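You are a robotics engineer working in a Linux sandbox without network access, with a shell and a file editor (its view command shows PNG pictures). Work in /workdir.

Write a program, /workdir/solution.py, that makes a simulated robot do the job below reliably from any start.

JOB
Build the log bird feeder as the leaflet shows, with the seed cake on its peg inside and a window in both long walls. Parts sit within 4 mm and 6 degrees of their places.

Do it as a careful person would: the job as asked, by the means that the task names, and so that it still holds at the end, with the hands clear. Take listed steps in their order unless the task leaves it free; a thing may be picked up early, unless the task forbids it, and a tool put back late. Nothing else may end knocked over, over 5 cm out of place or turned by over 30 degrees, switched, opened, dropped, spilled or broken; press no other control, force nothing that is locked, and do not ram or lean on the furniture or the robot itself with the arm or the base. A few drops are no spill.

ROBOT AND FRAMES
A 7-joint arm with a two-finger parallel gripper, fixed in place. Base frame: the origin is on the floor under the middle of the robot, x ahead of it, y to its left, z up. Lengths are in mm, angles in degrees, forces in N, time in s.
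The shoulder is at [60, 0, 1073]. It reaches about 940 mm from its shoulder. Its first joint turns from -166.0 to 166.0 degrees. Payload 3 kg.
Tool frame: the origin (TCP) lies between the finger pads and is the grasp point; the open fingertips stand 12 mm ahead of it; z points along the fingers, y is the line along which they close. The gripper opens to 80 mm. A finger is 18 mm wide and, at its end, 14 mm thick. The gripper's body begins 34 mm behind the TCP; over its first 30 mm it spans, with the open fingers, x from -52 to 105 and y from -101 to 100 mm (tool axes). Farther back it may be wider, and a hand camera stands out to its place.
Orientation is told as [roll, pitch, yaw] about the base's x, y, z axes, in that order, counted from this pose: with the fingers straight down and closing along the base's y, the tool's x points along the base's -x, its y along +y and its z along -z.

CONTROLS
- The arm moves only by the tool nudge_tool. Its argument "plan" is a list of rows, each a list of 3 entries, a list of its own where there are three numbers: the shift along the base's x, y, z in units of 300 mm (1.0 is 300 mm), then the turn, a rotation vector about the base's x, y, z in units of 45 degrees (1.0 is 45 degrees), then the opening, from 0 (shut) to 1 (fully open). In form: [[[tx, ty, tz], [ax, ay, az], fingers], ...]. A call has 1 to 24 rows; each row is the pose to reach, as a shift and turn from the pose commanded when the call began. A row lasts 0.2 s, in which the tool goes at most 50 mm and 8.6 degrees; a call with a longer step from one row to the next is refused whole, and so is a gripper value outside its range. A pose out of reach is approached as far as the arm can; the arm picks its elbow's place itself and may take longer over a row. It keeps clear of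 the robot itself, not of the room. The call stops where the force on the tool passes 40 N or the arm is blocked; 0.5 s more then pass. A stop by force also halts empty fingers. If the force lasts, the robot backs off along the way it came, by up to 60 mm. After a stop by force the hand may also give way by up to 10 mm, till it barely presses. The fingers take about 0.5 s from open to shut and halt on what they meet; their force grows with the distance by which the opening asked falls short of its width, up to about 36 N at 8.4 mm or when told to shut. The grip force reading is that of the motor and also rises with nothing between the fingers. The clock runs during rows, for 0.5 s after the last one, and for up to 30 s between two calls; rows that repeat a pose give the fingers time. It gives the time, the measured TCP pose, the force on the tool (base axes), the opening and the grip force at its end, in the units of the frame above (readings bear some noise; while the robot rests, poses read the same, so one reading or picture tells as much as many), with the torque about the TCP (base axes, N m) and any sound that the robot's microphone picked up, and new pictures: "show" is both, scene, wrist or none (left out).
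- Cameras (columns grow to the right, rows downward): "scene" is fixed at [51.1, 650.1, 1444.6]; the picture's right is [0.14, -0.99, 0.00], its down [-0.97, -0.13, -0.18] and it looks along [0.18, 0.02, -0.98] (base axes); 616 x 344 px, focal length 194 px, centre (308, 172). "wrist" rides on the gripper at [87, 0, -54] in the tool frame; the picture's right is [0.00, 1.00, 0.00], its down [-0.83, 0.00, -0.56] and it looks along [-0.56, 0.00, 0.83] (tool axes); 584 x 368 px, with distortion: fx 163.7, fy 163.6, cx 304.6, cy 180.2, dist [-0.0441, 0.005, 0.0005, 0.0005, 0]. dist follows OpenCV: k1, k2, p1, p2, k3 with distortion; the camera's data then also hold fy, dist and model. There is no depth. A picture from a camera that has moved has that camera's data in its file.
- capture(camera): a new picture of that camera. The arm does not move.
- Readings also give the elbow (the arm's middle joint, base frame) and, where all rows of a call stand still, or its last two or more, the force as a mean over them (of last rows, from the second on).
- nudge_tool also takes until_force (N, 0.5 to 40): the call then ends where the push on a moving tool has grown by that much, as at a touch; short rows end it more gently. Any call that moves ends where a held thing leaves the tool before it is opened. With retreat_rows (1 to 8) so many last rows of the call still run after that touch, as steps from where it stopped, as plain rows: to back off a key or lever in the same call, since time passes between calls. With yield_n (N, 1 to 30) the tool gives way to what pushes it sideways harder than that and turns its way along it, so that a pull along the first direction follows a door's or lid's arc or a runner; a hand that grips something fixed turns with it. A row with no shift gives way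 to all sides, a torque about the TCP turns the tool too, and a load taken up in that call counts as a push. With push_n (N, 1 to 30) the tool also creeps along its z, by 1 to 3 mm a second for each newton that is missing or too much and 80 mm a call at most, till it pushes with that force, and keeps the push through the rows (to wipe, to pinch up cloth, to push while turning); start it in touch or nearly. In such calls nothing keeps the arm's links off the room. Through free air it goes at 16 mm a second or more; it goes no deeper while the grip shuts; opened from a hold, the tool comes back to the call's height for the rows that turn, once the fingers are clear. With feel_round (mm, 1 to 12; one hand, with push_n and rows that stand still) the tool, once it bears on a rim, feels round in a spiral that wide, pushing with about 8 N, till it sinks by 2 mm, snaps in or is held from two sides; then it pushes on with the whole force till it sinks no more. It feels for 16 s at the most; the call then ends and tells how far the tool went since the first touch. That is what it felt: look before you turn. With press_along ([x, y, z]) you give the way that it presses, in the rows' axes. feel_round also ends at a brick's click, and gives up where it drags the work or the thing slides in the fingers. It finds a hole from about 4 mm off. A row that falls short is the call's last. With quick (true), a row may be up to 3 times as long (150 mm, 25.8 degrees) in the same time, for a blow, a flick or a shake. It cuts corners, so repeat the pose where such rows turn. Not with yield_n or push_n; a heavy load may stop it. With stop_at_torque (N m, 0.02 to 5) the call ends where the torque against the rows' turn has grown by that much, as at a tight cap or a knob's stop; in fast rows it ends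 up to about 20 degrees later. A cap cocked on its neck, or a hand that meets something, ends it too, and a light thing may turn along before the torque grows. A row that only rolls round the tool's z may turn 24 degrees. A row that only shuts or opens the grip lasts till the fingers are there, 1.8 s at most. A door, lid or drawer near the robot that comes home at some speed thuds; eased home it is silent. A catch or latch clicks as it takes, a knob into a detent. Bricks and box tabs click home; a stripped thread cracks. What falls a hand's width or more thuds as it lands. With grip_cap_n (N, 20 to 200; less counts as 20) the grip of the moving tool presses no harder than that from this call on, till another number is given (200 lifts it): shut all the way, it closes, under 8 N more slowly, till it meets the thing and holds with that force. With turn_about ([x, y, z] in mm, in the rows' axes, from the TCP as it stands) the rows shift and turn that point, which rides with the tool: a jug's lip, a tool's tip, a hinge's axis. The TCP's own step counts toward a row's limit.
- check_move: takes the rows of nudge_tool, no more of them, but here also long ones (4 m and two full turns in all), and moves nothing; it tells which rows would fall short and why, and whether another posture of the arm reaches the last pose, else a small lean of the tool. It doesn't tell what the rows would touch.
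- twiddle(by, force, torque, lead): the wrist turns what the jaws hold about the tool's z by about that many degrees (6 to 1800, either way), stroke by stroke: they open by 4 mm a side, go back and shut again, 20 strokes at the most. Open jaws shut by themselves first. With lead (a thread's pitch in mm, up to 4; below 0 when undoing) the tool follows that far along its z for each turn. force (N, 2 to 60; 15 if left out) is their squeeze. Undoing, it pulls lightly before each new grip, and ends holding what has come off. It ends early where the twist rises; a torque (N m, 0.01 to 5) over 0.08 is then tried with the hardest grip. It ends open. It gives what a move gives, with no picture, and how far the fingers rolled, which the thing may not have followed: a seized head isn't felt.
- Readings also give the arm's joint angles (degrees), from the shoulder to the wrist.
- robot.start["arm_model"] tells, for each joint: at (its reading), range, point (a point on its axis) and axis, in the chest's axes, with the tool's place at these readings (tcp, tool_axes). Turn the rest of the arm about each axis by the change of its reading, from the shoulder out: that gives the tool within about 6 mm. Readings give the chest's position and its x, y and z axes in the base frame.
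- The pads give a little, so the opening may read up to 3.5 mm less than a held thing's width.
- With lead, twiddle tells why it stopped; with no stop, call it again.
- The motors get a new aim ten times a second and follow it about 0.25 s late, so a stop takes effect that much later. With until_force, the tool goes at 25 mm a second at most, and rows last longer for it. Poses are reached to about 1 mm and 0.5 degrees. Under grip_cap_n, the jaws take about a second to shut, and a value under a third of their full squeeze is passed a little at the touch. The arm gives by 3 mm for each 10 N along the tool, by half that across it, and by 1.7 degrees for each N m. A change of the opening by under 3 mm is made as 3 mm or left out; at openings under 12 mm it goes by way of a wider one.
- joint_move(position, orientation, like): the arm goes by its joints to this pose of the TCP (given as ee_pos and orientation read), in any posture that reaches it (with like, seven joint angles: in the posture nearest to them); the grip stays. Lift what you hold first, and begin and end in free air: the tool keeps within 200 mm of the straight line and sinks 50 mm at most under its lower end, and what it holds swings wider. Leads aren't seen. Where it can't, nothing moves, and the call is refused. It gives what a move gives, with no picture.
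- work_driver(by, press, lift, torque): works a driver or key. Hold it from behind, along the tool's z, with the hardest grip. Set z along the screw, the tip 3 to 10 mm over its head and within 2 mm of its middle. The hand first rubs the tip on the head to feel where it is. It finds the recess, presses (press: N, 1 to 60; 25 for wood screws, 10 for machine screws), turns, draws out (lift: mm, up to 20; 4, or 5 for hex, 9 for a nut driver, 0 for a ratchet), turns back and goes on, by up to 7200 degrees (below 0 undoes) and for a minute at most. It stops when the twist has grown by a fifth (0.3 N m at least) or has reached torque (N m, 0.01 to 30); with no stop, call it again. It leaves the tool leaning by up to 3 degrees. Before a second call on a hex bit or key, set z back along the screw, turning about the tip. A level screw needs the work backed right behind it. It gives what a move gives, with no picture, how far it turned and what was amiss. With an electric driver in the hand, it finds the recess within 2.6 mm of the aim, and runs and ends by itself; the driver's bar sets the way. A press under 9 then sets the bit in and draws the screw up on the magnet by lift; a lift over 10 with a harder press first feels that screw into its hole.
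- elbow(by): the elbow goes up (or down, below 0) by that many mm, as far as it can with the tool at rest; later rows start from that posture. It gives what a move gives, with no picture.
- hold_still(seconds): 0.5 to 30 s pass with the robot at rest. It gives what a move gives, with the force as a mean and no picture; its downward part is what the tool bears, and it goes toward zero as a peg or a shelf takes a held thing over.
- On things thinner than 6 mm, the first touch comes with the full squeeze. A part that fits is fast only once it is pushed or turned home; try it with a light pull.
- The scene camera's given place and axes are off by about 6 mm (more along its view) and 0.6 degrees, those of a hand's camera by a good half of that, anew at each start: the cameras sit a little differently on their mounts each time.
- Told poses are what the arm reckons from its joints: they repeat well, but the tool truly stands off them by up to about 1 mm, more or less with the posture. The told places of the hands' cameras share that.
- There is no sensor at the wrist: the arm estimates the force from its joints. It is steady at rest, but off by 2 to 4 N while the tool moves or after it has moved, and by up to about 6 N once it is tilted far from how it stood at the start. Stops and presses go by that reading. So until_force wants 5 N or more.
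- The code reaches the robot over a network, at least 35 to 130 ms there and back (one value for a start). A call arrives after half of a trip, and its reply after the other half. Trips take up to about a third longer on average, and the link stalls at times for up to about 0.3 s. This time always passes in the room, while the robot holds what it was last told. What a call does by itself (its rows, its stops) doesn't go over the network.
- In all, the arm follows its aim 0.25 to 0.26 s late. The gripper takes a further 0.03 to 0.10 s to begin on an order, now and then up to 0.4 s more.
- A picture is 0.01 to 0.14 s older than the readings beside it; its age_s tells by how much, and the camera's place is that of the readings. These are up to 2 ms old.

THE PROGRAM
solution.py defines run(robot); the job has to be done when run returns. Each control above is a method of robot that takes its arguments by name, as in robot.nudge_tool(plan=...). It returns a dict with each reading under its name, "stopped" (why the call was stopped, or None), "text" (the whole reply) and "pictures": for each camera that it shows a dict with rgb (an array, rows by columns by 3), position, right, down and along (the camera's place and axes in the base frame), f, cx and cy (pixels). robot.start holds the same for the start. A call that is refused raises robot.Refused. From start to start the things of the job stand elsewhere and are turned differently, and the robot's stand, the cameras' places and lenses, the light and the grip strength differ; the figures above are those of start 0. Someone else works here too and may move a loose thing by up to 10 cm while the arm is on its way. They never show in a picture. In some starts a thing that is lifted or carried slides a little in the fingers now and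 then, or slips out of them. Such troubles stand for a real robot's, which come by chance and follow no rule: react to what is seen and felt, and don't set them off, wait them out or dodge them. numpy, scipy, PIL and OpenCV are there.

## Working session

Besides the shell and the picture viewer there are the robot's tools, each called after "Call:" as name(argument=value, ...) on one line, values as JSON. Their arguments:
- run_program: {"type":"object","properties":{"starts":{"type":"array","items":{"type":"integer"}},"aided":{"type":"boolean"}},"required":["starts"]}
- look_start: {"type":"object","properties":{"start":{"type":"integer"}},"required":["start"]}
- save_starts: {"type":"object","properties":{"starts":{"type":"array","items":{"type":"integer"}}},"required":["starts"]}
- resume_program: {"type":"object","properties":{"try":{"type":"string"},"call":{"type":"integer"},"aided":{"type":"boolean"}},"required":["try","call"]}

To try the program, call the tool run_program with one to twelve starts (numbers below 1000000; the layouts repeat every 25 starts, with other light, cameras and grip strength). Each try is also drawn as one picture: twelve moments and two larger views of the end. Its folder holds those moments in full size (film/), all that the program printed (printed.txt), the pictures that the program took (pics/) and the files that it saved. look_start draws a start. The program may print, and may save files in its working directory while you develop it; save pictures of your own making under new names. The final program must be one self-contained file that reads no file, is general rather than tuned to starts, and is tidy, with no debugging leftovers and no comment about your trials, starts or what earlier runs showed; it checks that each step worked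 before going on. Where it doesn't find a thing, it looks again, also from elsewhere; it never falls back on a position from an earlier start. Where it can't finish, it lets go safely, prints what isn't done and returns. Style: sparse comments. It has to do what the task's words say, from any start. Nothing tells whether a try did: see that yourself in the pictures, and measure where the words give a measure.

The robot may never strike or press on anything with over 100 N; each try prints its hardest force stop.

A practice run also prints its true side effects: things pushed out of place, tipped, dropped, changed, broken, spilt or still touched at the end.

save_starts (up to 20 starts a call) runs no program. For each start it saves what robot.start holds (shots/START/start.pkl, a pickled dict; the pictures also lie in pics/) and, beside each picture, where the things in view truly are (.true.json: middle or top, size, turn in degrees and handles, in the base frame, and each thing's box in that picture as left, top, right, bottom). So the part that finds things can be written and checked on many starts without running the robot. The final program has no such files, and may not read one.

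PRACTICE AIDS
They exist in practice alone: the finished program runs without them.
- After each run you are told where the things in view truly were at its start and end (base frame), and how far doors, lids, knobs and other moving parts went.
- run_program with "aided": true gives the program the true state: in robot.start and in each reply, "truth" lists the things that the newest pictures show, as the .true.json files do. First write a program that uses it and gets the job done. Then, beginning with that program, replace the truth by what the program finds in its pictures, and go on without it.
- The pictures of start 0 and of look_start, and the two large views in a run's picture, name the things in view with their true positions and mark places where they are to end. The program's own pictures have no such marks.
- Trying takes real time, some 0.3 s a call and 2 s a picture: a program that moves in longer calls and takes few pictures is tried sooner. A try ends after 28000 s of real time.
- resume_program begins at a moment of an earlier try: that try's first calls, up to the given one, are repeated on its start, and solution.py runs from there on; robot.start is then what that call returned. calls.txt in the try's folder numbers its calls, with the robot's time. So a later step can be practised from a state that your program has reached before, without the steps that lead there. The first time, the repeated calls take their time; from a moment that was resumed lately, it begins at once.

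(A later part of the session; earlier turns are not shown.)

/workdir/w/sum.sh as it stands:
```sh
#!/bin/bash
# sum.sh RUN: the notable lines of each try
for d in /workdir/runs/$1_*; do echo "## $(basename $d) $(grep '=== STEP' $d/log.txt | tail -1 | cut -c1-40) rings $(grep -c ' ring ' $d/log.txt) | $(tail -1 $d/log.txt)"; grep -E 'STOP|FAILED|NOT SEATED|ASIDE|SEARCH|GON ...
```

```bash
cd /workdir/w; ./sum.sh 045 2>&1 | tail -80; echo; tail -70 ../runs/045_start453/log.txt | cut -c1-220
```

```text
 269  459  838   SET ASIDE
 283  475  864   SET ASIDE
 298  500  901   SET ASIDE
## 045_start452  374  580 1118 === STEP 10 end rings 7 |  381  591 1131 END pics 103
  63  112  321   SEARCH [('notch-up log', 1)] [374.9  400.25 757.51]
  65  126  336    spotted 1 (260, 0.55, (0,)) [('notch-down log', array([253., 628., 752.]), 0.75, array([0., 0., 1.]), False)]
  65  126  336   SEARCHED [('notch-down log', array([253., 628., 752.]), 0.75, array([0., 0., 1.]), False)] missing []
 339  524 1027     CHECK again ridge 0.70 [ 0.65  0.23  0.43 -0.52 -0.4   0.14] 1.4
## 045_start453  187  309  589 === STEP 4 notch-down log rings 0 |  294  549  986 END pics 96
 210  346  646   SET ASIDE
 212  347  649 STOP stopped in row 3: the held thing left the tool [383.5, 345.8, 849.0] [-0.5, -0.6, -1.8] 0.0
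 212  347  649   TRAVEL FAILED [463.59  55.11 804.14 -24.92 -10.12  -3.58] [474.16  47.02 849.42  -2.02 -10.2   -8.1 ] [34.9, 11.2, 9.2, 146.2, -38.6, 15.6, 36.1] []
 213  348  649   SEARCH [('notch-up log', 1)] [436.35 396.02 835.51]
 215  349  653    spotted 1 (260, 0.55, (0,)) [('notch-up log', array([425., 395., 749.]), 0.78, array([-0.,  1., -0.]), False)]
 215  349  653   SEARCHED [('notch-up log', array([425., 395., 749.]), 0.78, array([-0.,  1., -0.]), False)] missing []
 221  358  664   SET ASIDE
 235  376  694   SET ASIDE
 247  400  737   there False notch-down log 0.75 [ 0.  0. -0.  0.  0.  0.]
 247  400  737   BACK OFF [-38.84  -0.24 -38.87  -0.07  -0.01  -0.07] 40.4
 248  401  738   SEARCH [('notch-up log', 1)] [388.6  392.78 822.81]
 271  447  840   SEARCHED [] missing [('notch-up log', 1)]
 271  447  840   PICK FAILED 80.0
 271  447  840   SEARCH [('notch-up log', 1)] [531.13 123.58 757.5 ]
## 045_start454  399  619 1179 === STEP 10 end rings 12 |  407  634 1194 END pics 105
 102  181  374   there False short log 0.69 [ 0.  0.  0.  0. -0.  0.]
 102  181  374   BACK OFF [ -0.18   0.28 -54.66   0.    -0.3    0.23] 40.3
 103  182  375   SEARCH [('short log', 1)] [197.83 335.33 751.7 ]
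 105  184  379    spotted 1 (260, 0.55, (0,)) [('short log', array([156., 303., 752.]), 0.8, array([0., 0., 1.]), False)]
 105  184  379   SEARCHED [('short log', array([156., 303., 752.]), 0.8, array([0., 0., 1.]), False)] missing []
 105  184  379   PICK FAILED 79.9
 237  373  673   SET ASIDE
## 045_start455  439  704 1302 === STEP 10 end rings 17 |  449  717 1318 END pics 126
 251  417  763   SET ASIDE
## 045_start456  379  566 1077 === STEP 10 end rings 8 |  386  574 1088 END pics 103
 353  529 1005   there False roof half 0.74 [ 0.  0.  0. -0.  0.  0.]
 353  529 1005   BACK OFF [ 19.4   -0.07 -51.15   0.21   0.4   -0.03] 32.3
 354  530 1006   SEARCH [('roof half', 1)] [690.67 195.01 750.23]
 356  531 1009    spotted 1 (260, 0.55, (0,)) [('roof half', array([754., 269., 750.]), 0.67, array([ 0., -0.,  1.]), False)]
 356  531 1009   SEARCHED [('roof half', array([754., 269., 750.]), 0.67, array([ 0., -0.,  1.]), False)] missing []
 356  531 1009   PICK FAILED 79.9
 377  563 1074     CHECK again roof half 0.68 [ 0.45  1.29  0.41  0.93  0.09 -0.08] 2.0
## 045_start457  452  732 1355 === STEP 10 end rings 22 |  459  741 1365 END pics 120
  70  145  355   house False [0.01] [ 0.  0.  0.  0.  0. -0.]
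  70  145  355   SET ASIDE
  82  160  383   HOUSE MOVED [-3.26 65.06  0.42  0.    0.    6.89]
  82  160  383   CHECK
 306  488  892 STOP stopped in row 9: the held thing left the tool [313.1, 632.3, 894.8] [-1.1, 1.1, -2.3] 0.0
 306  488  892 SOUND thud
 306  488  892   TRAVEL FAILED [696.27  55.56 888.98  94.7    0.2   -0.1 ] [681.78  68.12 894.5    9.48   0.3   -0.1 ] [71.6, 34.7, -4.0, 95.5, 2.8, 50.2, -11.0] []
 307  489  892   SEARCH [('notch-up log', 1)] [314.05 632.38 893.42]
 309  490  896    spotted 1 (260, 0.55, (0,)) [('gable', array([305., 631., 766.]), 0.73, array([-0.,  0.,  1.]), False)]
 309  490  896   SEARCHED [('gable', array([305., 631., 766.]), 0.73, array([-0.,  0.,  1.]), False)] missing []
 347  555 1028   INSERT FAILED 5.2
 357  574 1080   INSERT FAILED 5.4
 399  641 1206   house False [0.0] [ 0.  0.  0.  0. -0. -0.]
 399  641 1206   SET ASIDE
## 045_start458  411  675 1210 === STEP 10 end rings 8 |  419  688 1223 END pics 115
  57  108  288   SEARCH [('notch-up log', 1)] [430.99 287.26 757.72]
  79  175  417    spotted 7 (2000, 0.15, (0, 25)) [('notch-down log', array([368., 605., 752.]), 0.56, array([-0.,  0.,  1.]), False)]
  81  200  440    spotted 1 (260, 0.55, (0,)) [('notch-down log', array([370., 604., 752.]), 0.81, array([0., 0., 1.]), False)]
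  81  200  440   SEARCHED [('notch-down log', array([370., 604., 752.]), 0.81, array([0., 0., 1.]), False)] missing []
 239  432  797   SET ASIDE
 240  432  799   SLID notch-down log 0.33 [-1.59 -1.32 -1.    0.46 -0.92  1.99]
 242  436  804   SLID notch-down log 0.46 [-0.88  2.44 -0.04  7.27 -0.09 -0.4 ]
## 045_start467  378  597 1083 === STEP 10 end rings 15 |  386  610 1098 END pics 99
## 045_start470  440  704 1264 === STEP 10 end rings 10 |  448  720 1279 END pics 121
 157  266  519 STOP stopped in row 1: the held thing left the tool [205.8, 438.7, 796.4] [-0.6, -0.5, -0.4] 0.0
 157  266  519   TRAVEL FAILED [562.76  43.29 843.92 125.74   0.1   -0.  ] [463.1   71.55 796.65 -23.55   0.1    0.  ] [71.4, 19.0, 0.2, 143.6, -0.1, 17.5, 23.7] []
 158  266  520   SEARCH [('short log', 1)] [206.06 438.7  789.1 ]
 160  268  524    spotted 1 (260, 0.55, (0,)) [('short log', array([208., 436., 752.]), 0.8, array([-0.,  0.,  1.]), False)]
 160  268  524   SEARCHED [('short log', array([208., 436., 752.]), 0.8, array([-0.,  0.,  1.]), False)] missing []
 224  365  677   SLID notch-down log 0.16 [-4.64  0.44 -9.04 -0.69 15.59  0.27]
 224  365  677   SET ASIDE
 225  365  680   SLID notch-down log 0.23 [ -3.77  -0.1  -15.28   0.08  16.85   0.31]
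 228  373  697   SLID notch-down log 0.06 [-1.96  0.58  4.37  0.63 -2.52  0.27]
 228  373  697   SET ASIDE
 229  373  702   SLID notch-down log 0.10 [-0.8   0.59  1.45  0.82  0.65  0.03]
 231  376  708   SLID notch-down log 0.12 [ -4.51  -0.43 -29.17   0.05  12.83  -0.29]
 231  376  708   SET ASIDE
 232  376  712   SLID notch-down log 0.12 [  3.39   0.34 -15.04   0.93   6.25  -0.12]

 170  285  557     seat short log 0.79 [-0.53 -0.1   0.74  0.11  0.16  0.02] 1.1
 170  285  557   seated 0.79 [-0.41 -0.01 -0.   -0.    0.   -0.02]
 170  285  558 pick short log [130. 425. 752.] c2.0 at [-0.  0. 23.] dir [ 0.  0. -1.] close [0. 1. 0.] open 40
 172  290  562   there True short log 0.85 [0.26 0.03 0.   0.   0.   0.03]
 175  295  566   grip 16.9 42.5
 178  300  575   held 0.76 [-0.17  0.41  0.84  0.29  0.05  0.07] w 16.9
 180  301  577   held 0.77 [-0.07 -0.22 -0.04 -0.02  0.08 -0.06] w 16.9
 180  301  577   house True [0.53] [ 0.24 -0.08  0.47 -0.   -0.   -0.07]
 180  301  577   slot [-0.23 -0.07 -0.    0.   -0.   -0.04]
 182  303  579   insert from [-0.27  0.16  9.09  0.07 -0.07  0.29]
 183  305  582      down [0.45 0.37 0.19 0.06 0.13 0.29] [-0.1, -0.5, 3.7]
 183  305  582   inserted 0.2
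 187  309  589   house True [0.56] [ 0.05 -0.01  0.17 -0.   -0.   -0.04]
 187  309  589   slot [ 0.15  0.07 -0.   -0.    0.    0.  ]
 187  309  589     seat short log 0.83 [-0.27 -0.32  0.34 -0.08  0.08  0.22] 0.8
 187  309  589   seated 0.83 [-0.11 -0.25 -0.   -0.    0.    0.23]
 187  309  589 === STEP 4 notch-down log
 187  309  594 pick notch-down log [404. 431. 752.] c2.9 at [27.  0. 23.] dir [ 0.  0. -1.] close [0. 1. 0.] open 32
 189  318  602   there True notch-down log 0.82 [-0.15 -0.3  -0.    0.    0.   -0.15]
 192  322  605   grip 17.6 42.4
 195  327  617   held 0.52 [ 0.13 -0.06 -0.43 -0.14 -0.09  0.  ] w 17.6
 197  328  621   held 0.51 [-0.06  0.18  0.07  0.16  0.04  0.03] w 17.6
 197  328  621   house True [0.61] [ 0.02 -0.09 -0.39  0.    0.    0.03]
 197  328  621   slot [-0.23  0.24 -0.    0.    0.    0.14]
 199  330  624   insert from [ 0.04  0.53  8.34 -0.08 -0.05 -0.27]
 200  332  627      down [ 0.1   0.23 -0.12 -0.18  0.05 -0.37] [-1.3, -0.5, 5.5]
 200  332  627   inserted -0.1
 204  335  634   house True [0.62] [ 0.11 -0.08  0.16  0.    0.   -0.03]
 204  335  634   slot [-0.22  0.23 -0.    0.    0.    0.12]
 204  335  635     seat notch-down log 0.74 [ 0.13  0.03  0.32 -0.08  0.15 -0.22] 0.7
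 204  335  635   seated 0.74 [-0.09  0.27 -0.    0.    0.   -0.1 ]
 204  335  636 pick notch-down log [434. 399. 752.] c33.2 at [-72.   0.  27.] dir [ 0.17 -0.14 -0.98] close [ 0.02  0.99 -0.14] open 45
 206  340  640   there True notch-down log 0.70 [ 0.17 -0.39  0.    0.    0.   -0.14]
 209  344  644   grip 17.2 42.1
 210  346  646   SET ASIDE
 211  346  647   held 0.64 [-0.19  1.74  0.78  3.32 -0.07  0.57] w 17.2
 212  347  649 STOP stopped in row 3: the held thing left the tool; the commanded pose is now the measured one [383.5, 345.8, 849.0] [-0.5, -0.6, -1.8] 0.0
 212  347  649   TRAVEL FAILED [463.59  55.11 804.14 -24.92 -10.12  -3.58] [474.16  47.02 849.42  -2.02 -10.2   -8.1 ] [34.9, 11.2, 9.2, 146.2, -38.6, 15.6, 36.1] []
 213  348  649   SEARCH [('notch-up log', 1)] [436.35 396.02 835.51]
 215  349  653    spotted 1 (260, 0.55, (0,)) [('notch-up log', array([425., 395., 749.]), 0.78, array([-0.,  1., -0.]), False)]
 215  349  653   SEARCHED [('notch-up log', array([425., 395., 749.]), 0.78, array([-0.,  1., -0.]), False)] missing []
 215  349  653 pick notch-down log [425. 395. 749.] c139.0 at [ -9. -12.  19.] dir [ 0.17  0.98 -0.  ] close [0. 0. 1.] open 17
 217  352  657   there True notch-down log 0.77 [ 0.2   0.    0.24 -0.    0.09  0.  ]
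 220  357  663   grip 10.0 42.0
 221  358  664   SET ASIDE
 222  358  665   held 0.62 [ 0.18 -0.51  0.42 -0.28  0.02  0.01] w 10.0
 224  360  672   held 0.60 [-0.03  0.1  -0.04 -0.22  0.01  0.07] w 10.0
 229  367  681   there True notch-down log 0.77 [ 0.48 -0.   -0.24  0.    0.1  -0.  ]
 229  367  682 pick notch-down log [376. 392. 749.] c79.1 at [36. -7. 12.] dir [-0.71  0.71 -0.  ] close [0. 0. 1.] open 46
 231  370  686   there True notch-down log 0.82 [-0.54  0.   -0.16 -0.   -0.18  0.  ]
 234  375  692   grip 23.4 42.2
 235  376  694   SET ASIDE
 236  376  696   held 0.68 [ 0.23 -0.12 -0.12 -0.9   0.12 -0.41] w 23.4
 239  385  715   held 0.70 [-0.29  0.02  0.11 -0.07 -0.06  0.19] w 23.4
 244  391  726   there True notch-down log 0.75 [-0.17 -0.76 -0.6   0.1   0.01  0.  ]
 244  391  726 pick notch-down log [389. 393. 823.] c29.0 at [54.  0. 16.] dir [-0.71  0.   -0.71] close [0. 1. 0.] open 40
 247  400  737   there False notch-down log 0.75 [ 0.  0. -0.  0.  0.  0.]
 247  400  737   BACK OFF [-38.84  -0.24 -38.87  -0.07  -0.01  -0.07] 40.4
 248  401  738   SEARCH [('notch-up log', 1)] [388.6  392.78 822.81]
 251  407  746    spotted 1 (260, 0.55, (0,)) []
 257  417  777    spotted 4 (260, 0.4, (0, 25, 60, 95)) []
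 271  447  840    spotted 7 (2000, 0.15, (0, 25)) []
 271  447  840   SEARCHED [] missing [('notch-up log', 1)]
 271  447  840   PICK FAILED 80.0
 271  447  840   SEARCH [('notch-up log', 1)] [531.13 123.58 757.5 ]
 273  477  866    spotted 1 (260, 0.55, (0,)) []
 279  488  902    spotted 4 (260, 0.4, (0, 25, 60, 95)) []
 293  523  968    spotted 7 (2000, 0.15, (0, 25)) []
 293  523  968   SEARCHED [] missing [('notch-up log', 1)]
 294  549  986 END pics 96
```

View /workdir/runs/045_start453/film.png

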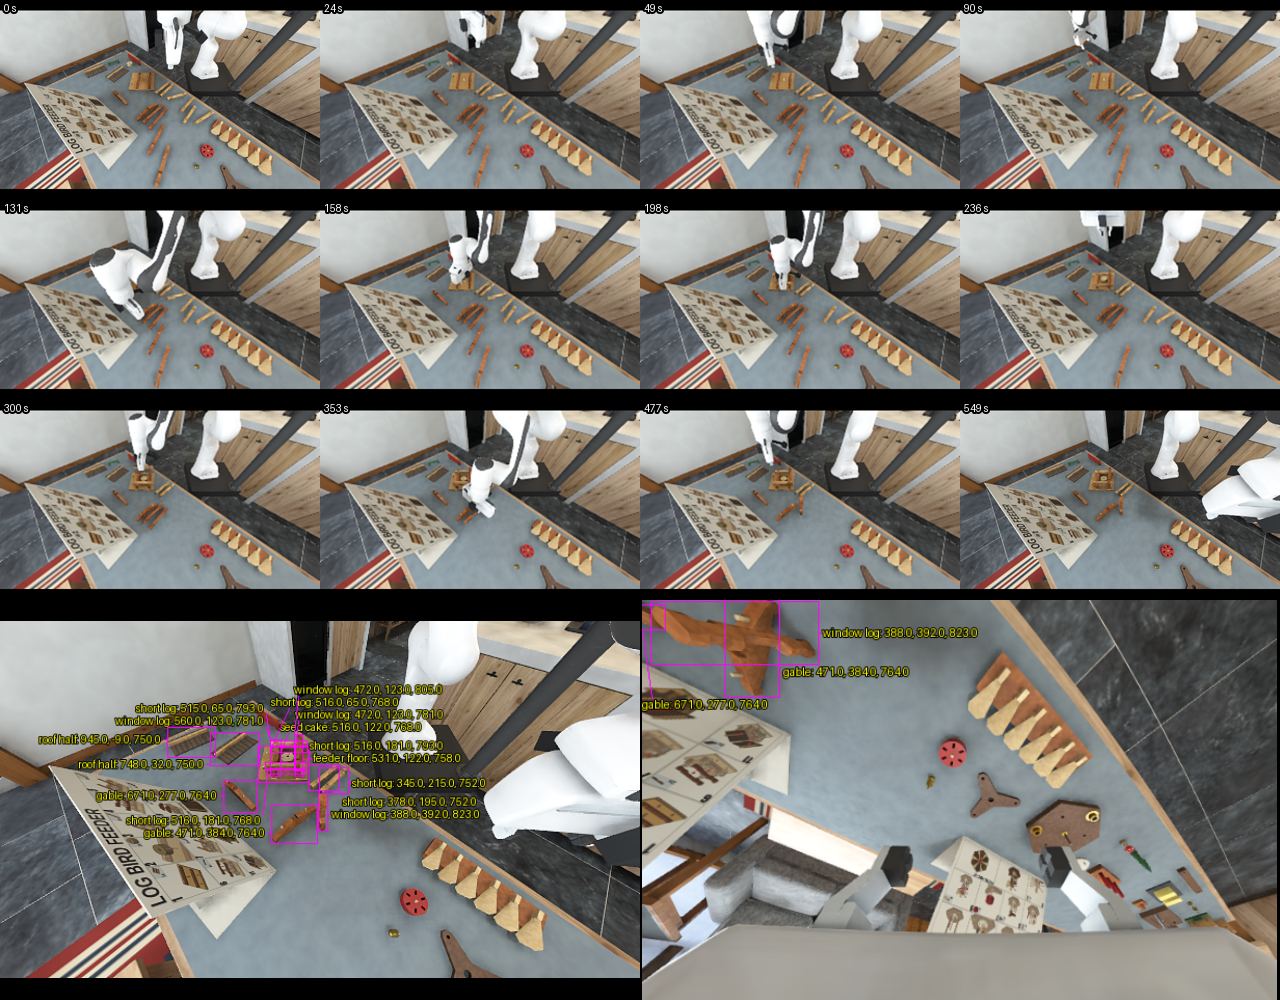

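```bash
cd /workdir; sed -n 1,300p src/e_build.py
```

```text
# ---------------------------------------------------------------- the job

FAMILIES = [["roof half"], ["cake"], ["ridge"], ["perch"], ["notch-up log", "notch-down log", "gable"], ["short log"]]
LOW, HIGH = np.array([-500, -700]), np.array([1100, 1100])
SLIDES = sorted(itertools.product((0, 4, 9, 16, 23, 30), (0, 8, -8, 16, -16)), key=norm)  # how far a part may sink and tip in the fingers
SOFT_GRIP = (56, 50.2, 47.0)  # openings that ease the fingers onto the cake, to about 2 N


class Stuck(Exception):
    pass


def upright(kinds):
    return [(kind, 0) for kind in kinds]


def any_way(kinds):
    """The kinds with the rolls that look different."""
    rolls = {"short log": (0, 45, 90), "notch-up log": (0, 45, 90), "notch-down log": (0, 45), "gable": (0, 60, 90),
             "ridge": (0, 60, 90, 180), "perch": (0, 60, 90)}
    return [(kind, roll) for kind in kinds for roll in rolls.get(kind, [0])]


class Builder:
    def __init__(self, robot):
        self.arm = Arm(robot)
        self.scene = self.mat = self.confirmed = None
        self.carried = self.held = self.hold = self.origin = self.wanted = None

    # ---- getting about

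    def route(self, goal):
        """A way over everything to a pose in free air."""
        arm, points = self.arm, hand_points(max(self.arm.opening, self.arm.width))[::2]
        if self.carried:
            points = np.vstack([points, apply(self.held, self.carried.shape.skin[::4])])
        relief = self.scene.relief(self.scene.others(self.carried), (arm.aim[:3, 3] + goal[:3, 3]) / 2, extent=800, cell=4.0)
        options = []
        for pull in (0, 40, 100, 200):
            path = arc(arm.aim, goal, pull)
            clear = (path[:, 2, 3] - relief.room(path, points, 20)).max() + 38
            path[:, 2, 3] = np.linspace(max(arm.aim[2, 3], clear), max(goal[2, 3], clear), len(path))
            options.append((clear + pull / 4 + 100 * np.isinf(strain(path)).sum(), path))
        path = min(options, key=lambda option: option[0])[1]
        lift = [path[0]] * 2 if path[0, 2, 3] > arm.aim[2, 3] + 1 else []
        drop = [path[-1], goal] if path[-1, 2, 3] > goal[2, 3] + 1 else []
        return *lift, *path[1:], *drop

    def travel(self, goal):
        arm = self.arm
        if arm.move(*self.route(goal)):
            return True
        if arm.stopped:
            return False
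        arm.straighten()
        return arm.move(*self.route(goal))

    def look_at(self, point, height, yaw=0, pitch=0):
        """A picture from about this height over the point, from further back or up where there is no room."""
        offset = point - SHOULDER
        relief = self.scene.relief(self.scene.others(self.carried), point, extent=500, cell=4.0)
        for back in range(0, 400, 20):
            pose = from_polar(max(norm(offset[:2]) - back, 360), heading(offset), self.scene.table, yaw, pitch) @ shift(-40, 0, -height)
            pose[2, 3] += max(20 - relief.room(pose[None], hand_points(80), 20)[0], 0)
            if strain(pose[None])[0] < 4:
                break
        self.arm.opening = self.arm.opening if self.carried else 80.0
        self.travel(pose)
        return self.arm.look()

    def swing(self, radius, azimuth):
        arm = self.arm
        for _ in range(2):
            if arm.move(*arc(moved(arm.aim, (OVERVIEW - arm.aim[2, 3]) * Z), from_polar(radius, azimuth, OVERVIEW))):
                return
            arm.straighten()
        raise Stuck("the arm could not look round")

    def sweep(self, radius, azimuths):
        views, now = [], polar(self.arm.aim)[1]
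        for azimuth in sorted(azimuths, reverse=abs(now - max(azimuths)) < abs(now - min(azimuths))):
            self.swing(radius, azimuth)
            views.append(self.arm.look())
        return views

    # ---- finding things

    def find_floor(self):
        """Looks over the table from above; returns the pictures."""
        views = []
        for radius, azimuths in ((400, range(-30, 91, 24)), (560, range(-75, 102, 22))):
            views += self.sweep(radius, azimuths)
            locate_camera(views)
            table, self.mat = find_table(views, LOW, HIGH)
            for floor in detect(upright(["floor"]), 1, views, LOW, HIGH, table, self.mat, least=0.15):
                facing = heading(floor.middle - SHOULDER)
                self.swing(400, facing + 9)
                self.arm.straighten()
                views += self.sweep(620, np.linspace(facing - 45, min(facing + 63, 104), 7))
                fixtures = find_leaflet(views, LOW, HIGH, table, self.mat, facing)
                self.scene = Scene(table, floor, fixtures, Ground(views, LOW, HIGH, table, self.mat, [floor] + fixtures))
                return views
        raise Stuck("the feeder's floor was not found")

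    def measure_floor(self, far):
        """Fits the floor, the table's height and the camera's mount to close pictures, and returns these."""
        scene, guess = self.scene, self.arm.mount.copy()
        for rise, least in ((0, 0.6), (-6, 0.56), (6, 0.52), (-3, 0.48), (3, 0.44)):
            centre, table, self.arm.mount[:] = scene.floor.middle, scene.table + rise, guess
            close = [self.look_at(centre, *how) for how in ((190, 0, 0), (130, -80, 0), (150, 0, -22), (120, 0, 18), (130, 100, 0))]
            for floor in detect(upright(["floor"]), 1, close[:1], centre[:2] - 250, centre[:2] + 250, table, self.mat, least=0.05):
                views = close + nearest_views(far, floor.middle, 3)
                table = calibrate([floor], views, table, (10, 10, 8, 6, 5, 4), 200)
                table = calibrate([floor], views, table, (5, 4, 3, 2, 2, 1.5, 1.5))
                scene.floor.pose = floor.pose
                if evidence([floor], close, [], self.mat) > least:
                    scene.table = table
                    return close
        raise Stuck("the feeder's floor could not be measured")

    def survey(self):
        views = self.find_floor()
        scene, close = self.scene, self.measure_floor(views)
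        scene.fixtures = find_leaflet(views, LOW, HIGH, scene.table, self.mat, heading(scene.floor.middle - SHOULDER))
        views += close
        for kinds in FAMILIES:
            scene.loose += detect(upright(kinds), self.lacking(kinds) + 1, views, LOW, HIGH, scene.table, self.mat, scene.others(None), 0.2)
        for part in sorted(scene.loose, key=lambda p: heading(p.middle - SHOULDER)):
            if not any(norm(v.eye - part.middle) < 270 for v in nearest_views(views, part.middle, 1)):
                views.append(self.look_at(part.middle, 150))
        found = [identify(part, upright(kinds), views, scene.others(part), scene.table, self.mat)
                 for kinds in FAMILIES for part in scene.loose if part.kind in kinds]
        scene.loose = []
        self.adopt([part for part in found if part.score > FOUND])
        scene.table = calibrate(scene.others(None), views, scene.table, (2, 1.5, 1.5, 1.2))
        scene.ground = Ground(views, LOW, HIGH, scene.table, self.mat, scene.others(None) + scene.fixtures)
        if any(map(self.lacking, FAMILIES)):
            self.search(scene.floor.middle)

    def lacking(self, kinds):
        """How many parts of these kinds are not accounted for."""
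        pieces = set(map(piece, kinds))
        return sum(STOCK[name] for name in pieces) - sum(piece(p.kind) in pieces for p in self.scene.others(None))

    def adopt(self, parts):
        for part in distinct(parts, self.scene.others(None)):
            if self.lacking([part.kind]):
                self.scene.loose.append(part)
                self.scene.ground.explain(part)

    def spot_missing(self, views, around, spread, least, lifts=(0,)):
        scene = self.scene
        low, high = np.maximum(around[:2] - spread, LOW), np.minimum(around[:2] + spread, HIGH)
        return [part for kinds in FAMILIES if self.lacking(kinds) for part in
                detect(any_way(kinds), self.lacking(kinds), views, low, high, scene.table, self.mat, scene.others(None), least, lifts)]

    def examine(self, around, heights, lifts=(0,)):
        """Looks at a place from several sides, till what is missing has been found there."""
        views = []
        for height, (yaw, pitch) in zip(heights, ((0, 0), (80, 0), (0, -22), (-60, 12))):
            views.append(self.look_at(around, height, yaw, pitch))
            if self.scene.floor in self.review(views[-1], 280):
                self.find_house()
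            if len(views) in (1, len(heights)):
                more = len(views) > 1
                self.adopt(self.spot_missing(views, around, 260, FOUND + 0.1 if more else SURE, lifts if more else (0,)))
            if not any(map(self.lacking, FAMILIES)):
                return True
        return False

    def search(self, around):
        """Looks for the parts that are not where they were thought to be: near a place first, then all over the table."""
        around, lifts = np.append(around[:2], self.scene.table), (0, 25, 60, 95)
        if self.examine(around, (210, 200, 190, 220), lifts):
            return
        facing = heading(self.scene.floor.middle - SHOULDER)
        views = self.sweep(560, np.linspace(facing - 50, min(facing + 70, 100), 7))
        for part in self.spot_missing(views, around, 2000, 0.15, lifts[:2]):
            if self.lacking([part.kind]) and self.examine(part.middle, (150, 150, 170), lifts):
                return

    def still_there(self, part, view):
        """Refits a loose part to the picture; False if it isn't there."""
        trial = refit(copy.copy(part), [view], self.scene.others(part), self.mat)
        if trial.score > FOUND:
            part.pose, part.score = trial.pose, trial.score
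        return trial.score > FOUND

    def review(self, view, radius):
        """Returns the things that should show well in this picture and don't; the loose ones among them are forgotten."""
        scene, gone = self.scene, []

        def shows(part, others):
            spots, distance = part.skin[::40], norm(part.middle - view.eye)
            return distance < min(radius, 2 * (view.eye[2] - scene.table)) and len(view.sees(spots, part.near(others))) > 0.7 * len(spots)

        for part in scene.loose:
            if part is not self.carried and shows(part, scene.others(part)):
                colours = colour_share([part], [view], scene.others(part), self.mat)
                if colours * edge_share([part], [view], scene.others(part)) < FOUND and not self.still_there(part, view) and colours < 0.55:
                    gone.append(part)
        scene.loose = [p for p in scene.loose if p not in gone]
        if shows(scene.floor, scene.loose) and evidence(scene.house, [view], scene.loose, self.mat) < HOUSE and not self.track_house(view):
            gone.append(scene.floor)
        return gone

    def refit_house(self, moves, views, least=HOUSE):
        """Fits the house to the pictures, starting from each of the moves; False if it isn't there."""
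        scene = self.scene
        score, house = fit_house(scene.house, [shift(z=scene.table - scene.floor.pose[2, 3]) @ m for m in moves], views, scene.loose, self.mat)
        if least / 2 < score < 0.35 or len(moves) > 1:
            nudges = [shift(d) for d in (0, 3, -3)] + [shift(y=d) for d in (3, -3)] + [turn(Z, d) for d in (3, -3)]
            score, house = fit_house(house, [house[0].pose @ n @ inv(house[0].pose) for n in nudges], views, scene.loose, self.mat)
        for part, fitted in zip(scene.house, house) if score > least else ():
            part.pose = fitted.pose
        return score > least

    def track_house(self, view):
        """Less of the house has to show past a roof half in the hand, or after a false alarm."""
        hidden, confirmed = bool(self.carried) and self.carried.kind == "roof half", self.confirmed == len(self.scene.house)
        return self.refit_house([np.eye(4)], [view], HOUSE * 0.7 ** hidden * 0.6 ** confirmed)

    def find_house(self):
        scene, centre = self.scene, self.scene.floor.middle
        for height in (250, 290, 210):
            views = [self.look_at(centre, height, yaw) for yaw in (0, 80)]
            if self.refit_house([move for view in views for move in house_moves(scene.house, view, scene.loose, self.mat, 2)], views):
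                self.confirmed = len(scene.house) if norm(scene.floor.middle - centre) < 4 else None
                return scene.ground.explain(scene.floor)
        raise Stuck("the feeder is no longer where it stood, and was not found again")

    def look_over(self, part):
        """A picture of a part of the house from above and outside."""
        scene = self.scene
        for _ in range(2):
            view = self.look_at(part.middle + 0.6 * (part.middle - scene.floor.middle), 130 + part.middle[2] - scene.table)
            if self.track_house(view):
                break
            self.find_house()
        return view

    def track_held(self, view):
        """Refits the carried part, which may have slid or been pressed square in the fingers; False if it has slid far."""
        part, tool, trials = self.carried, view.tool, []
        others, centre = part.near(self.scene.others(part)), apply(self.held, self.hold.tool[:3, 3])
        kind, slack = ("pinched cake", (0.3, 1, 1, 1, 1, 0.01)) if part.kind == "cake" else (part.kind, (4, 1, 4, 1, 4, 1))
        for sunk, pitch in SLIDES[:1] if part.kind == "cake" else SLIDES:
            trial = Part(kind, shift(z=-sunk) @ tool @ shift(*centre) @ turn(Y, pitch) @ shift(*-centre) @ self.held)
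            fit([trial], [view], others, (10, 7, 5), (0.02, *slack[1:]), tool[:3, :3])
            fit([trial], [view], others, (5, 4, 3, 2, 1.5), slack, tool[:3, :3])
            trial.score = evidence([trial], [view], others, self.mat)
            trials.append(trial)
            if max(p.score for p in trials) > max(0.68 - 0.05 * len(trials), FOUND + 0.12):
                break
        best = max(trials, key=lambda p: p.score + 0.04 * (p is trials[0]))
        slid = norm(best.skin - apply(tool @ self.held, best.shape.skin)).max()
        part.pose, part.score, self.held = best.pose, best.score, inv(tool) @ best.pose
        return slid < 8

    def slot_pose(self, step, slot, view):
        """Where the slot is, going by the parts that it rests on."""
        scene, supports = self.scene, self.scene.supports(step)
        if not supports:
            return scene.floor.pose @ slot
        for part in supports:
            fit([part], [view], scene.others(part), (2, 1.5, 1.2), (0.15, 0.15, 0.02, 1e-3, 0.02, 0.1), part.pose[:3, :3])
        nominal = np.array([apply(p.slot, X * apply(inv(p.slot), slot[:3, 3])[0]) for p in supports])
        actual = np.array([apply(p.pose @ inv(p.slot), point) for p, point in zip(supports, nominal)])
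        yaw = heading(actual[1] - actual[0]) - heading(nominal[1] - nominal[0])
        return shift(*actual.mean(0)) @ turn(Z, yaw) @ shift(*-nominal.mean(0)) @ slot

    def supported(self, step, view):
        """False if the picture belies a part that this step rests on."""
        scene = self.scene
        shown = [p for p in scene.supports(step) if len(visible_edges(p, view, scene.others(p))) > 120]
        return self.confirmed == len(scene.house) or all(evidence([p], [view], scene.others(p), self.mat) > HOUSE / 2 for p in shown)

    # ---- handling

    def pick(self, grasp):
        """Takes the part up; False if it has to be planned anew."""
        arm, scene, part = self.arm, self.scene, grasp.part
        arm.opening, planned = grasp.opening, part.pose @ grasp.tool
        if not self.travel(moved(planned, 55 * Z)):
            return self.back_off(planned, part.middle)
        view = arm.look()
        if not self.still_there(part, view):
            scene.loose.remove(part)
        gone = self.review(view, 230) if part in scene.loose else [part]
        if gone:
            return self.back_off(planned, gone[0].middle)
        goal = part.pose @ grasp.tool
        if rows_between(planned, goal, 12) > 0.5:
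            return False
        if not (arm.move(moved(goal, 40 * Z)) and arm.move(goal, pace=5, until_force=10)):
            return self.back_off(planned, part.middle)
        for opening in SOFT_GRIP if part.kind == "cake" else [0]:
            arm.grip(opening)
```

```bash
cd /workdir; sed -n 300,600p src/e_build.py
```

```text
            arm.grip(opening)
        if not self.gripped(grasp, 0.3 * abs(polar(goal)[5]) + 3 * part.propped):
            arm.grip(grasp.opening)
            return self.back_off(planned, part.middle)
        if part.kind == "cake":
            arm.opening = min(arm.opening, arm.width + 1)
            spin = turn(Z, heading(-grasp.tool[:, 0]))
            part.pose, grasp = part.pose @ spin, grasp._replace(tool=inv(spin) @ grasp.tool)
        self.carried, self.hold, self.origin = part, grasp, arm.pose
        self.held = turn(X, grasp.roll) @ inv(arm.pose) @ part.pose
        self.held[1, 3] -= apply(self.held, grasp.tool[:3, 3])[1]
        arm.rise(30, pace=12)
        return self.holding()

    def push(self, plan):
        """Pushes a part along with the shut fingers."""
        arm, part, planned = self.arm, plan.part, plan.part.pose @ plan.tool
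        if not self.expect(part, self.look_at(part.middle, 150)) or rows_between(planned, part.pose @ plan.tool, 12) > 0.5:
            return
        arm.opening, start, slack = 0, part.pose @ plan.tool, 5 * plan.slide / norm(plan.slide)
        if not (self.travel(moved(start, 40 * Z)) and arm.move(start, pace=5, until_force=10)):
            return self.back_off(planned, part.middle)
        arm.move(moved(start, plan.slide + slack), pace=5, until_force=12)
        arm.move(moved(arm.aim, -slack), moved(arm.aim, 60 * Z - slack), pace=12)
        self.scene.failed.append(planned)
        part.pose = pushed(part, start[:3, 3], plan.slide) @ part.pose
        self.expect(part, self.look_at(part.middle, 150))

    def back_off(self, pose, around):
        """After a failed approach: notes the pose, gets clear and looks at what lies around."""
        self.scene.failed.append(pose)
        self.arm.rise(50)
        self.search(around)
        return False

    def gripped(self, grasp, slack):
        if grasp.part.kind == "cake":
            return self.arm.width > SOFT_GRIP[-1] - 3 and self.arm.squeeze < 6
        return abs(self.arm.width - grasp.width + 0.7) < 2.5 + slack and self.arm.width > 3

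    def holding(self):
        """Whether the part is still in the fingers; if not, it is looked for."""
        arm, part = self.arm, self.carried
        part.pose = arm.pose @ self.held
        if part.kind == "cake":
            if arm.squeeze > 0.8 or colour_share([part], [arm.look()], [], self.mat) > 0.6:
                return True
        elif self.gripped(self.hold, 6):
            return True
        self.carried = None
        self.scene.loose.remove(part)
        arm.rise(40)
        self.search(part.middle)
        return False

    def carry(self, pose, height):
        """Brings the held part to this height over a pose; False if it didn't get there, or not as it was held."""
        arrived = self.travel(moved(pose @ inv(self.held), height * Z))
        if self.holding() and not arrived:
            self.scene.failed.append(pose @ inv(self.held))
            self.arm.rise(30)
        return arrived and self.carried is not None and self.track_held(self.arm.look())

    def sure_of_hold(self):
        return self.carried.kind == "cake" or self.carried.score > 0.8 * FOUND

    def let_go(self, aside=0):
        arm, part = self.arm, self.carried
        part.pose, self.carried = arm.pose @ self.held, None
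        arm.grip(self.hold.width + 4)
        clear = arm.aim @ shift(z=-30)
        arm.move(clear, moved(clear, 20 * Z + aside), pace=12)

    def set_aside(self, step):
        arm, part = self.arm, self.carried
        self.track_held(arm.look())
        spot = self.scene.free_spot(part, self.held, round(self.hold.width + 4), step)
        if spot is None:
            raise Stuck(f"there is no room to put the {part.kind} down")
        if not self.carry(spot.release, 38):
            return
        if self.sure_of_hold():
            arm.move(moved(spot.release @ inv(self.held), 8 * Z), pace=15)
        arm.move(moved(spot.release @ inv(self.held), -4 * Z), pace=2, until_force=7)
        if self.holding():
            self.let_go()
            part.pose, part.propped = spot.pose, False
            self.expect(part, arm.look())

    def expect(self, part, view):
        """Whether a part lies where it should; if not, it is looked for."""
        if self.still_there(part, view):
            return True
        self.scene.loose.remove(part)
        self.search(part.middle)
        return False

    def insert(self, seat, build):
        """Lowers the held part into its seat; where it catches, slides it in widening rings. Returns how high it stays."""
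        arm, spot = self.arm, (0, 0, 0)

        def at(height, x, y, yaw):
            return moved(seat @ shift(x, y) @ turn(Z, yaw), height * Z) @ inv(self.held)

        def height():
            return (inv(seat) @ arm.pose @ self.held)[2, 3] / seat[2, 2]

        for _ in range(4):
            arm.move(at(-2, *spot), pace=2, until_force=8)
            level = height()
            if level < build.play:
                break
            for radius in (0.7, 1.3, 1.9, 2.5)[:3 if level < build.play + 1.2 else 4]:
                wiggle = 1 if level < 0.7 * build.depth else 0.2 * radius
                ring = [(radius * np.cos(a), radius * np.sin(a), wiggle * np.sin(2 * a + 0.8))
                        for a in np.linspace(0, 2 * np.pi, int(6 + 4 * radius))]
                arm.run([at(level - 1.4, *point) for point in ring])
                if height() < level - 0.8:
                    spot = ring[-1]
                    break
            else:
                break
        return height()

    def build_in(self, step, slot, variant):
        arm, scene, part, build = self.arm, self.scene, self.carried, BUILD[self.carried.kind]
        seat = scene.floor.pose @ slot @ variant
        # A roof half hides the house from the camera, unless the hand stands back.
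        back = -70 * seat[:3, 0] * np.sign(self.held[0, 0]) * (part.kind == "roof half")
        if not (self.carry(moved(seat, back), build.depth + 38) and self.sure_of_hold()):
            return
        for allowance in (0.5, 1.0, 1.5):
            arm.move(moved(seat @ inv(self.held), back + (build.depth + 14) * Z), pace=15)
            if not self.holding():
                return
            view = arm.look()
            if not (self.track_held(view) and self.sure_of_hold()):
                return
            standing = self.track_house(view)
            seat = self.slot_pose(step, slot, view) @ variant if standing else seat
            if not (standing and self.supported(step, view)):
                self.set_aside(step)
                self.find_house()
                return self.inspect()
            above = moved(seat @ inv(self.held), (build.depth + 14) * Z)
            arm.move(above, pace=15)
            arm.move(moved(above, -11 * Z), pace=6)
            if self.insert(seat, build) < build.play + allowance:
                break
            arm.move(above, pace=6)
        else:
            return scene.failed.append(seat @ inv(self.held))
        square = scene.floor.pose @ slot @ variant @ inv(self.held)
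        square[2, 3] = arm.pose[2, 3] + 0.3
        arm.move(square, pace=1.5)
        self.let_go(back)
        view = arm.look()
        self.track_house(view)
        part.step, part.slot = step, slot if part.kind == "roof half" else slot @ variant
        scene.loose.remove(part)
        scene.house.append(part)
        self.check_seat(part, view)
        if abs(arm.joints[2]) > 25:
            arm.straighten()

    def check_seat(self, part, view):
        """Measures how a part of the house sits, if in doubt from a second side; out of its place, it counts as loose again."""
        scene = self.scene
        for again in (False, True):
            views = [view, self.look_over(part)] if again else [view]
            seat = self.slot_pose(part.step, part.slot, views[-1])
            best = fit_seat(part.kind, seat, views, scene.others(part), self.mat)
            step, rotvec = gap(seat, best.pose)
            part.score = best.score
            if best.score > FOUND and norm(best.skin - apply(seat, part.shape.skin)).max() < 3.6:
                part.pose = moved(seat, step * (1, 1, 0), rotvec * Z)
                return
        scene.house.remove(part)
        part.pose, part.propped = best.pose, True
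        if best.score > FOUND:
            scene.loose.append(part)
        else:
            self.search(part.middle)

    def supply(self, kind):
        """The loose parts for a step; a window log that lies otherwise counts as one of this kind, turned over."""
        parts = [p for p in self.scene.loose if piece(p.kind) == piece(kind)]
        for part, side in itertools.product(parts, (1, -1)):
            if part.doubtful:
                view = self.look_at(part.middle + side * 130 * part.pose[:3, 1] * (1, 1, 0), 130)
                tell_window(part, [view], self.scene.others(part), self.mat)
        others = sum(p.kind != kind and p.pose[2, 2] > 0.7 for p in parts + self.scene.house if piece(p.kind) == piece(kind))
        for part in parts:
            if part.kind != kind and (part.pose[2, 2] <= 0.7 or others > 2 and not any(p.kind == kind for p in parts)):
                part.kind, part.pose = kind, part.pose @ shift(z=24) @ turn(X, 180)
        return [p for p in parts if p.kind == kind]

    def choose(self, step, slots):
        """The next grasp, and the step that it serves; None if its part is only to be moved out of the way."""
        scene, kind = self.scene, STEPS[step][0]
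        if not self.supply(kind):
            self.search(scene.floor.middle)
        parts = self.supply(kind)
        if not parts:
            raise Stuck(f"no {kind} was found")
        grasps = [scene.grasp(p, scene.others(p), slots) for p in parts]
        if all(g.tool is None for g in grasps):
            grasps = [scene.next_grasp(p, slots) for p in parts]
        if all(g.tool is None for g in grasps):
            grasps = [scene.push(p) for p in parts]
        grasp = min(grasps, key=lambda g: g.cost + norm(g.part.middle - scene.floor.middle) / 80 - 100 * g.part.propped)
        if grasp.tool is None:
            raise Stuck(f"the hand can't get at a {kind}")
        urgent = scene.endangered(step, grasp.part)
        rescue = scene.next_grasp(urgent) if urgent else None
        if rescue and rescue.tool is not None:
            return rescue, None
        return grasp, step if grasp.part.kind == kind else None

    def work_on(self, step):
        """Builds one part in, or moves one so that this becomes possible."""
        slots = self.scene.open_slots(step)
        if not self.carried:
            grasp, self.wanted = self.choose(step, slots)
            if not (self.pick if grasp.slide is None else self.push)(grasp):
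                return
        seat = self.scene.seat_for(self.carried, self.held, slots) if self.wanted == step and self.sure_of_hold() else None
        if seat:
            self.build_in(step, *seat)
        else:
            self.set_aside(step)

    def inspect(self):
        """Checks that the outermost parts of the house are in their places."""
        checked = []
        while parts := [p for p in self.scene.outermost() if p not in checked]:
            checked.append(parts[0])
            self.check_seat(parts[0], self.look_over(parts[0]))

    def unfinished(self):
        """The steps with open slots, and how many."""
        counts = [len(self.scene.open_slots(step) if self.scene else slots) for step, (_, slots, _) in enumerate(STEPS)]
        return {step: count for step, count in enumerate(counts) if count}

    def build(self):
        for _ in range(70):
            self.work_on(min(self.unfinished()))
            if not self.unfinished():
                self.inspect()
            if not self.unfinished():
                return
        raise Stuck("a part would not go in")

    def withdraw(self):
        """Takes the hand clear; a part that it still holds goes back to where it was picked up."""
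        if self.carried:
            self.travel(moved(self.origin, 20 * Z))
            self.arm.move(moved(self.origin, -4 * Z), pace=2, until_force=7)
            self.let_go()
        self.arm.rise(max(OVERVIEW - self.arm.aim[2, 3], 0))


def run(robot):
    builder = Builder(robot)
    try:
        builder.survey()
        builder.build()
        print("The bird feeder is built.")
    except (Stuck, robot.Refused) as reason:
        left = [f"{count} x {STEPS[step][0]}" for step, count in builder.unfinished().items()]
        print(f"Stopped: {reason}. Not built in: {', '.join(left) or 'nothing'}.")
    finally:
        builder.withdraw()
```

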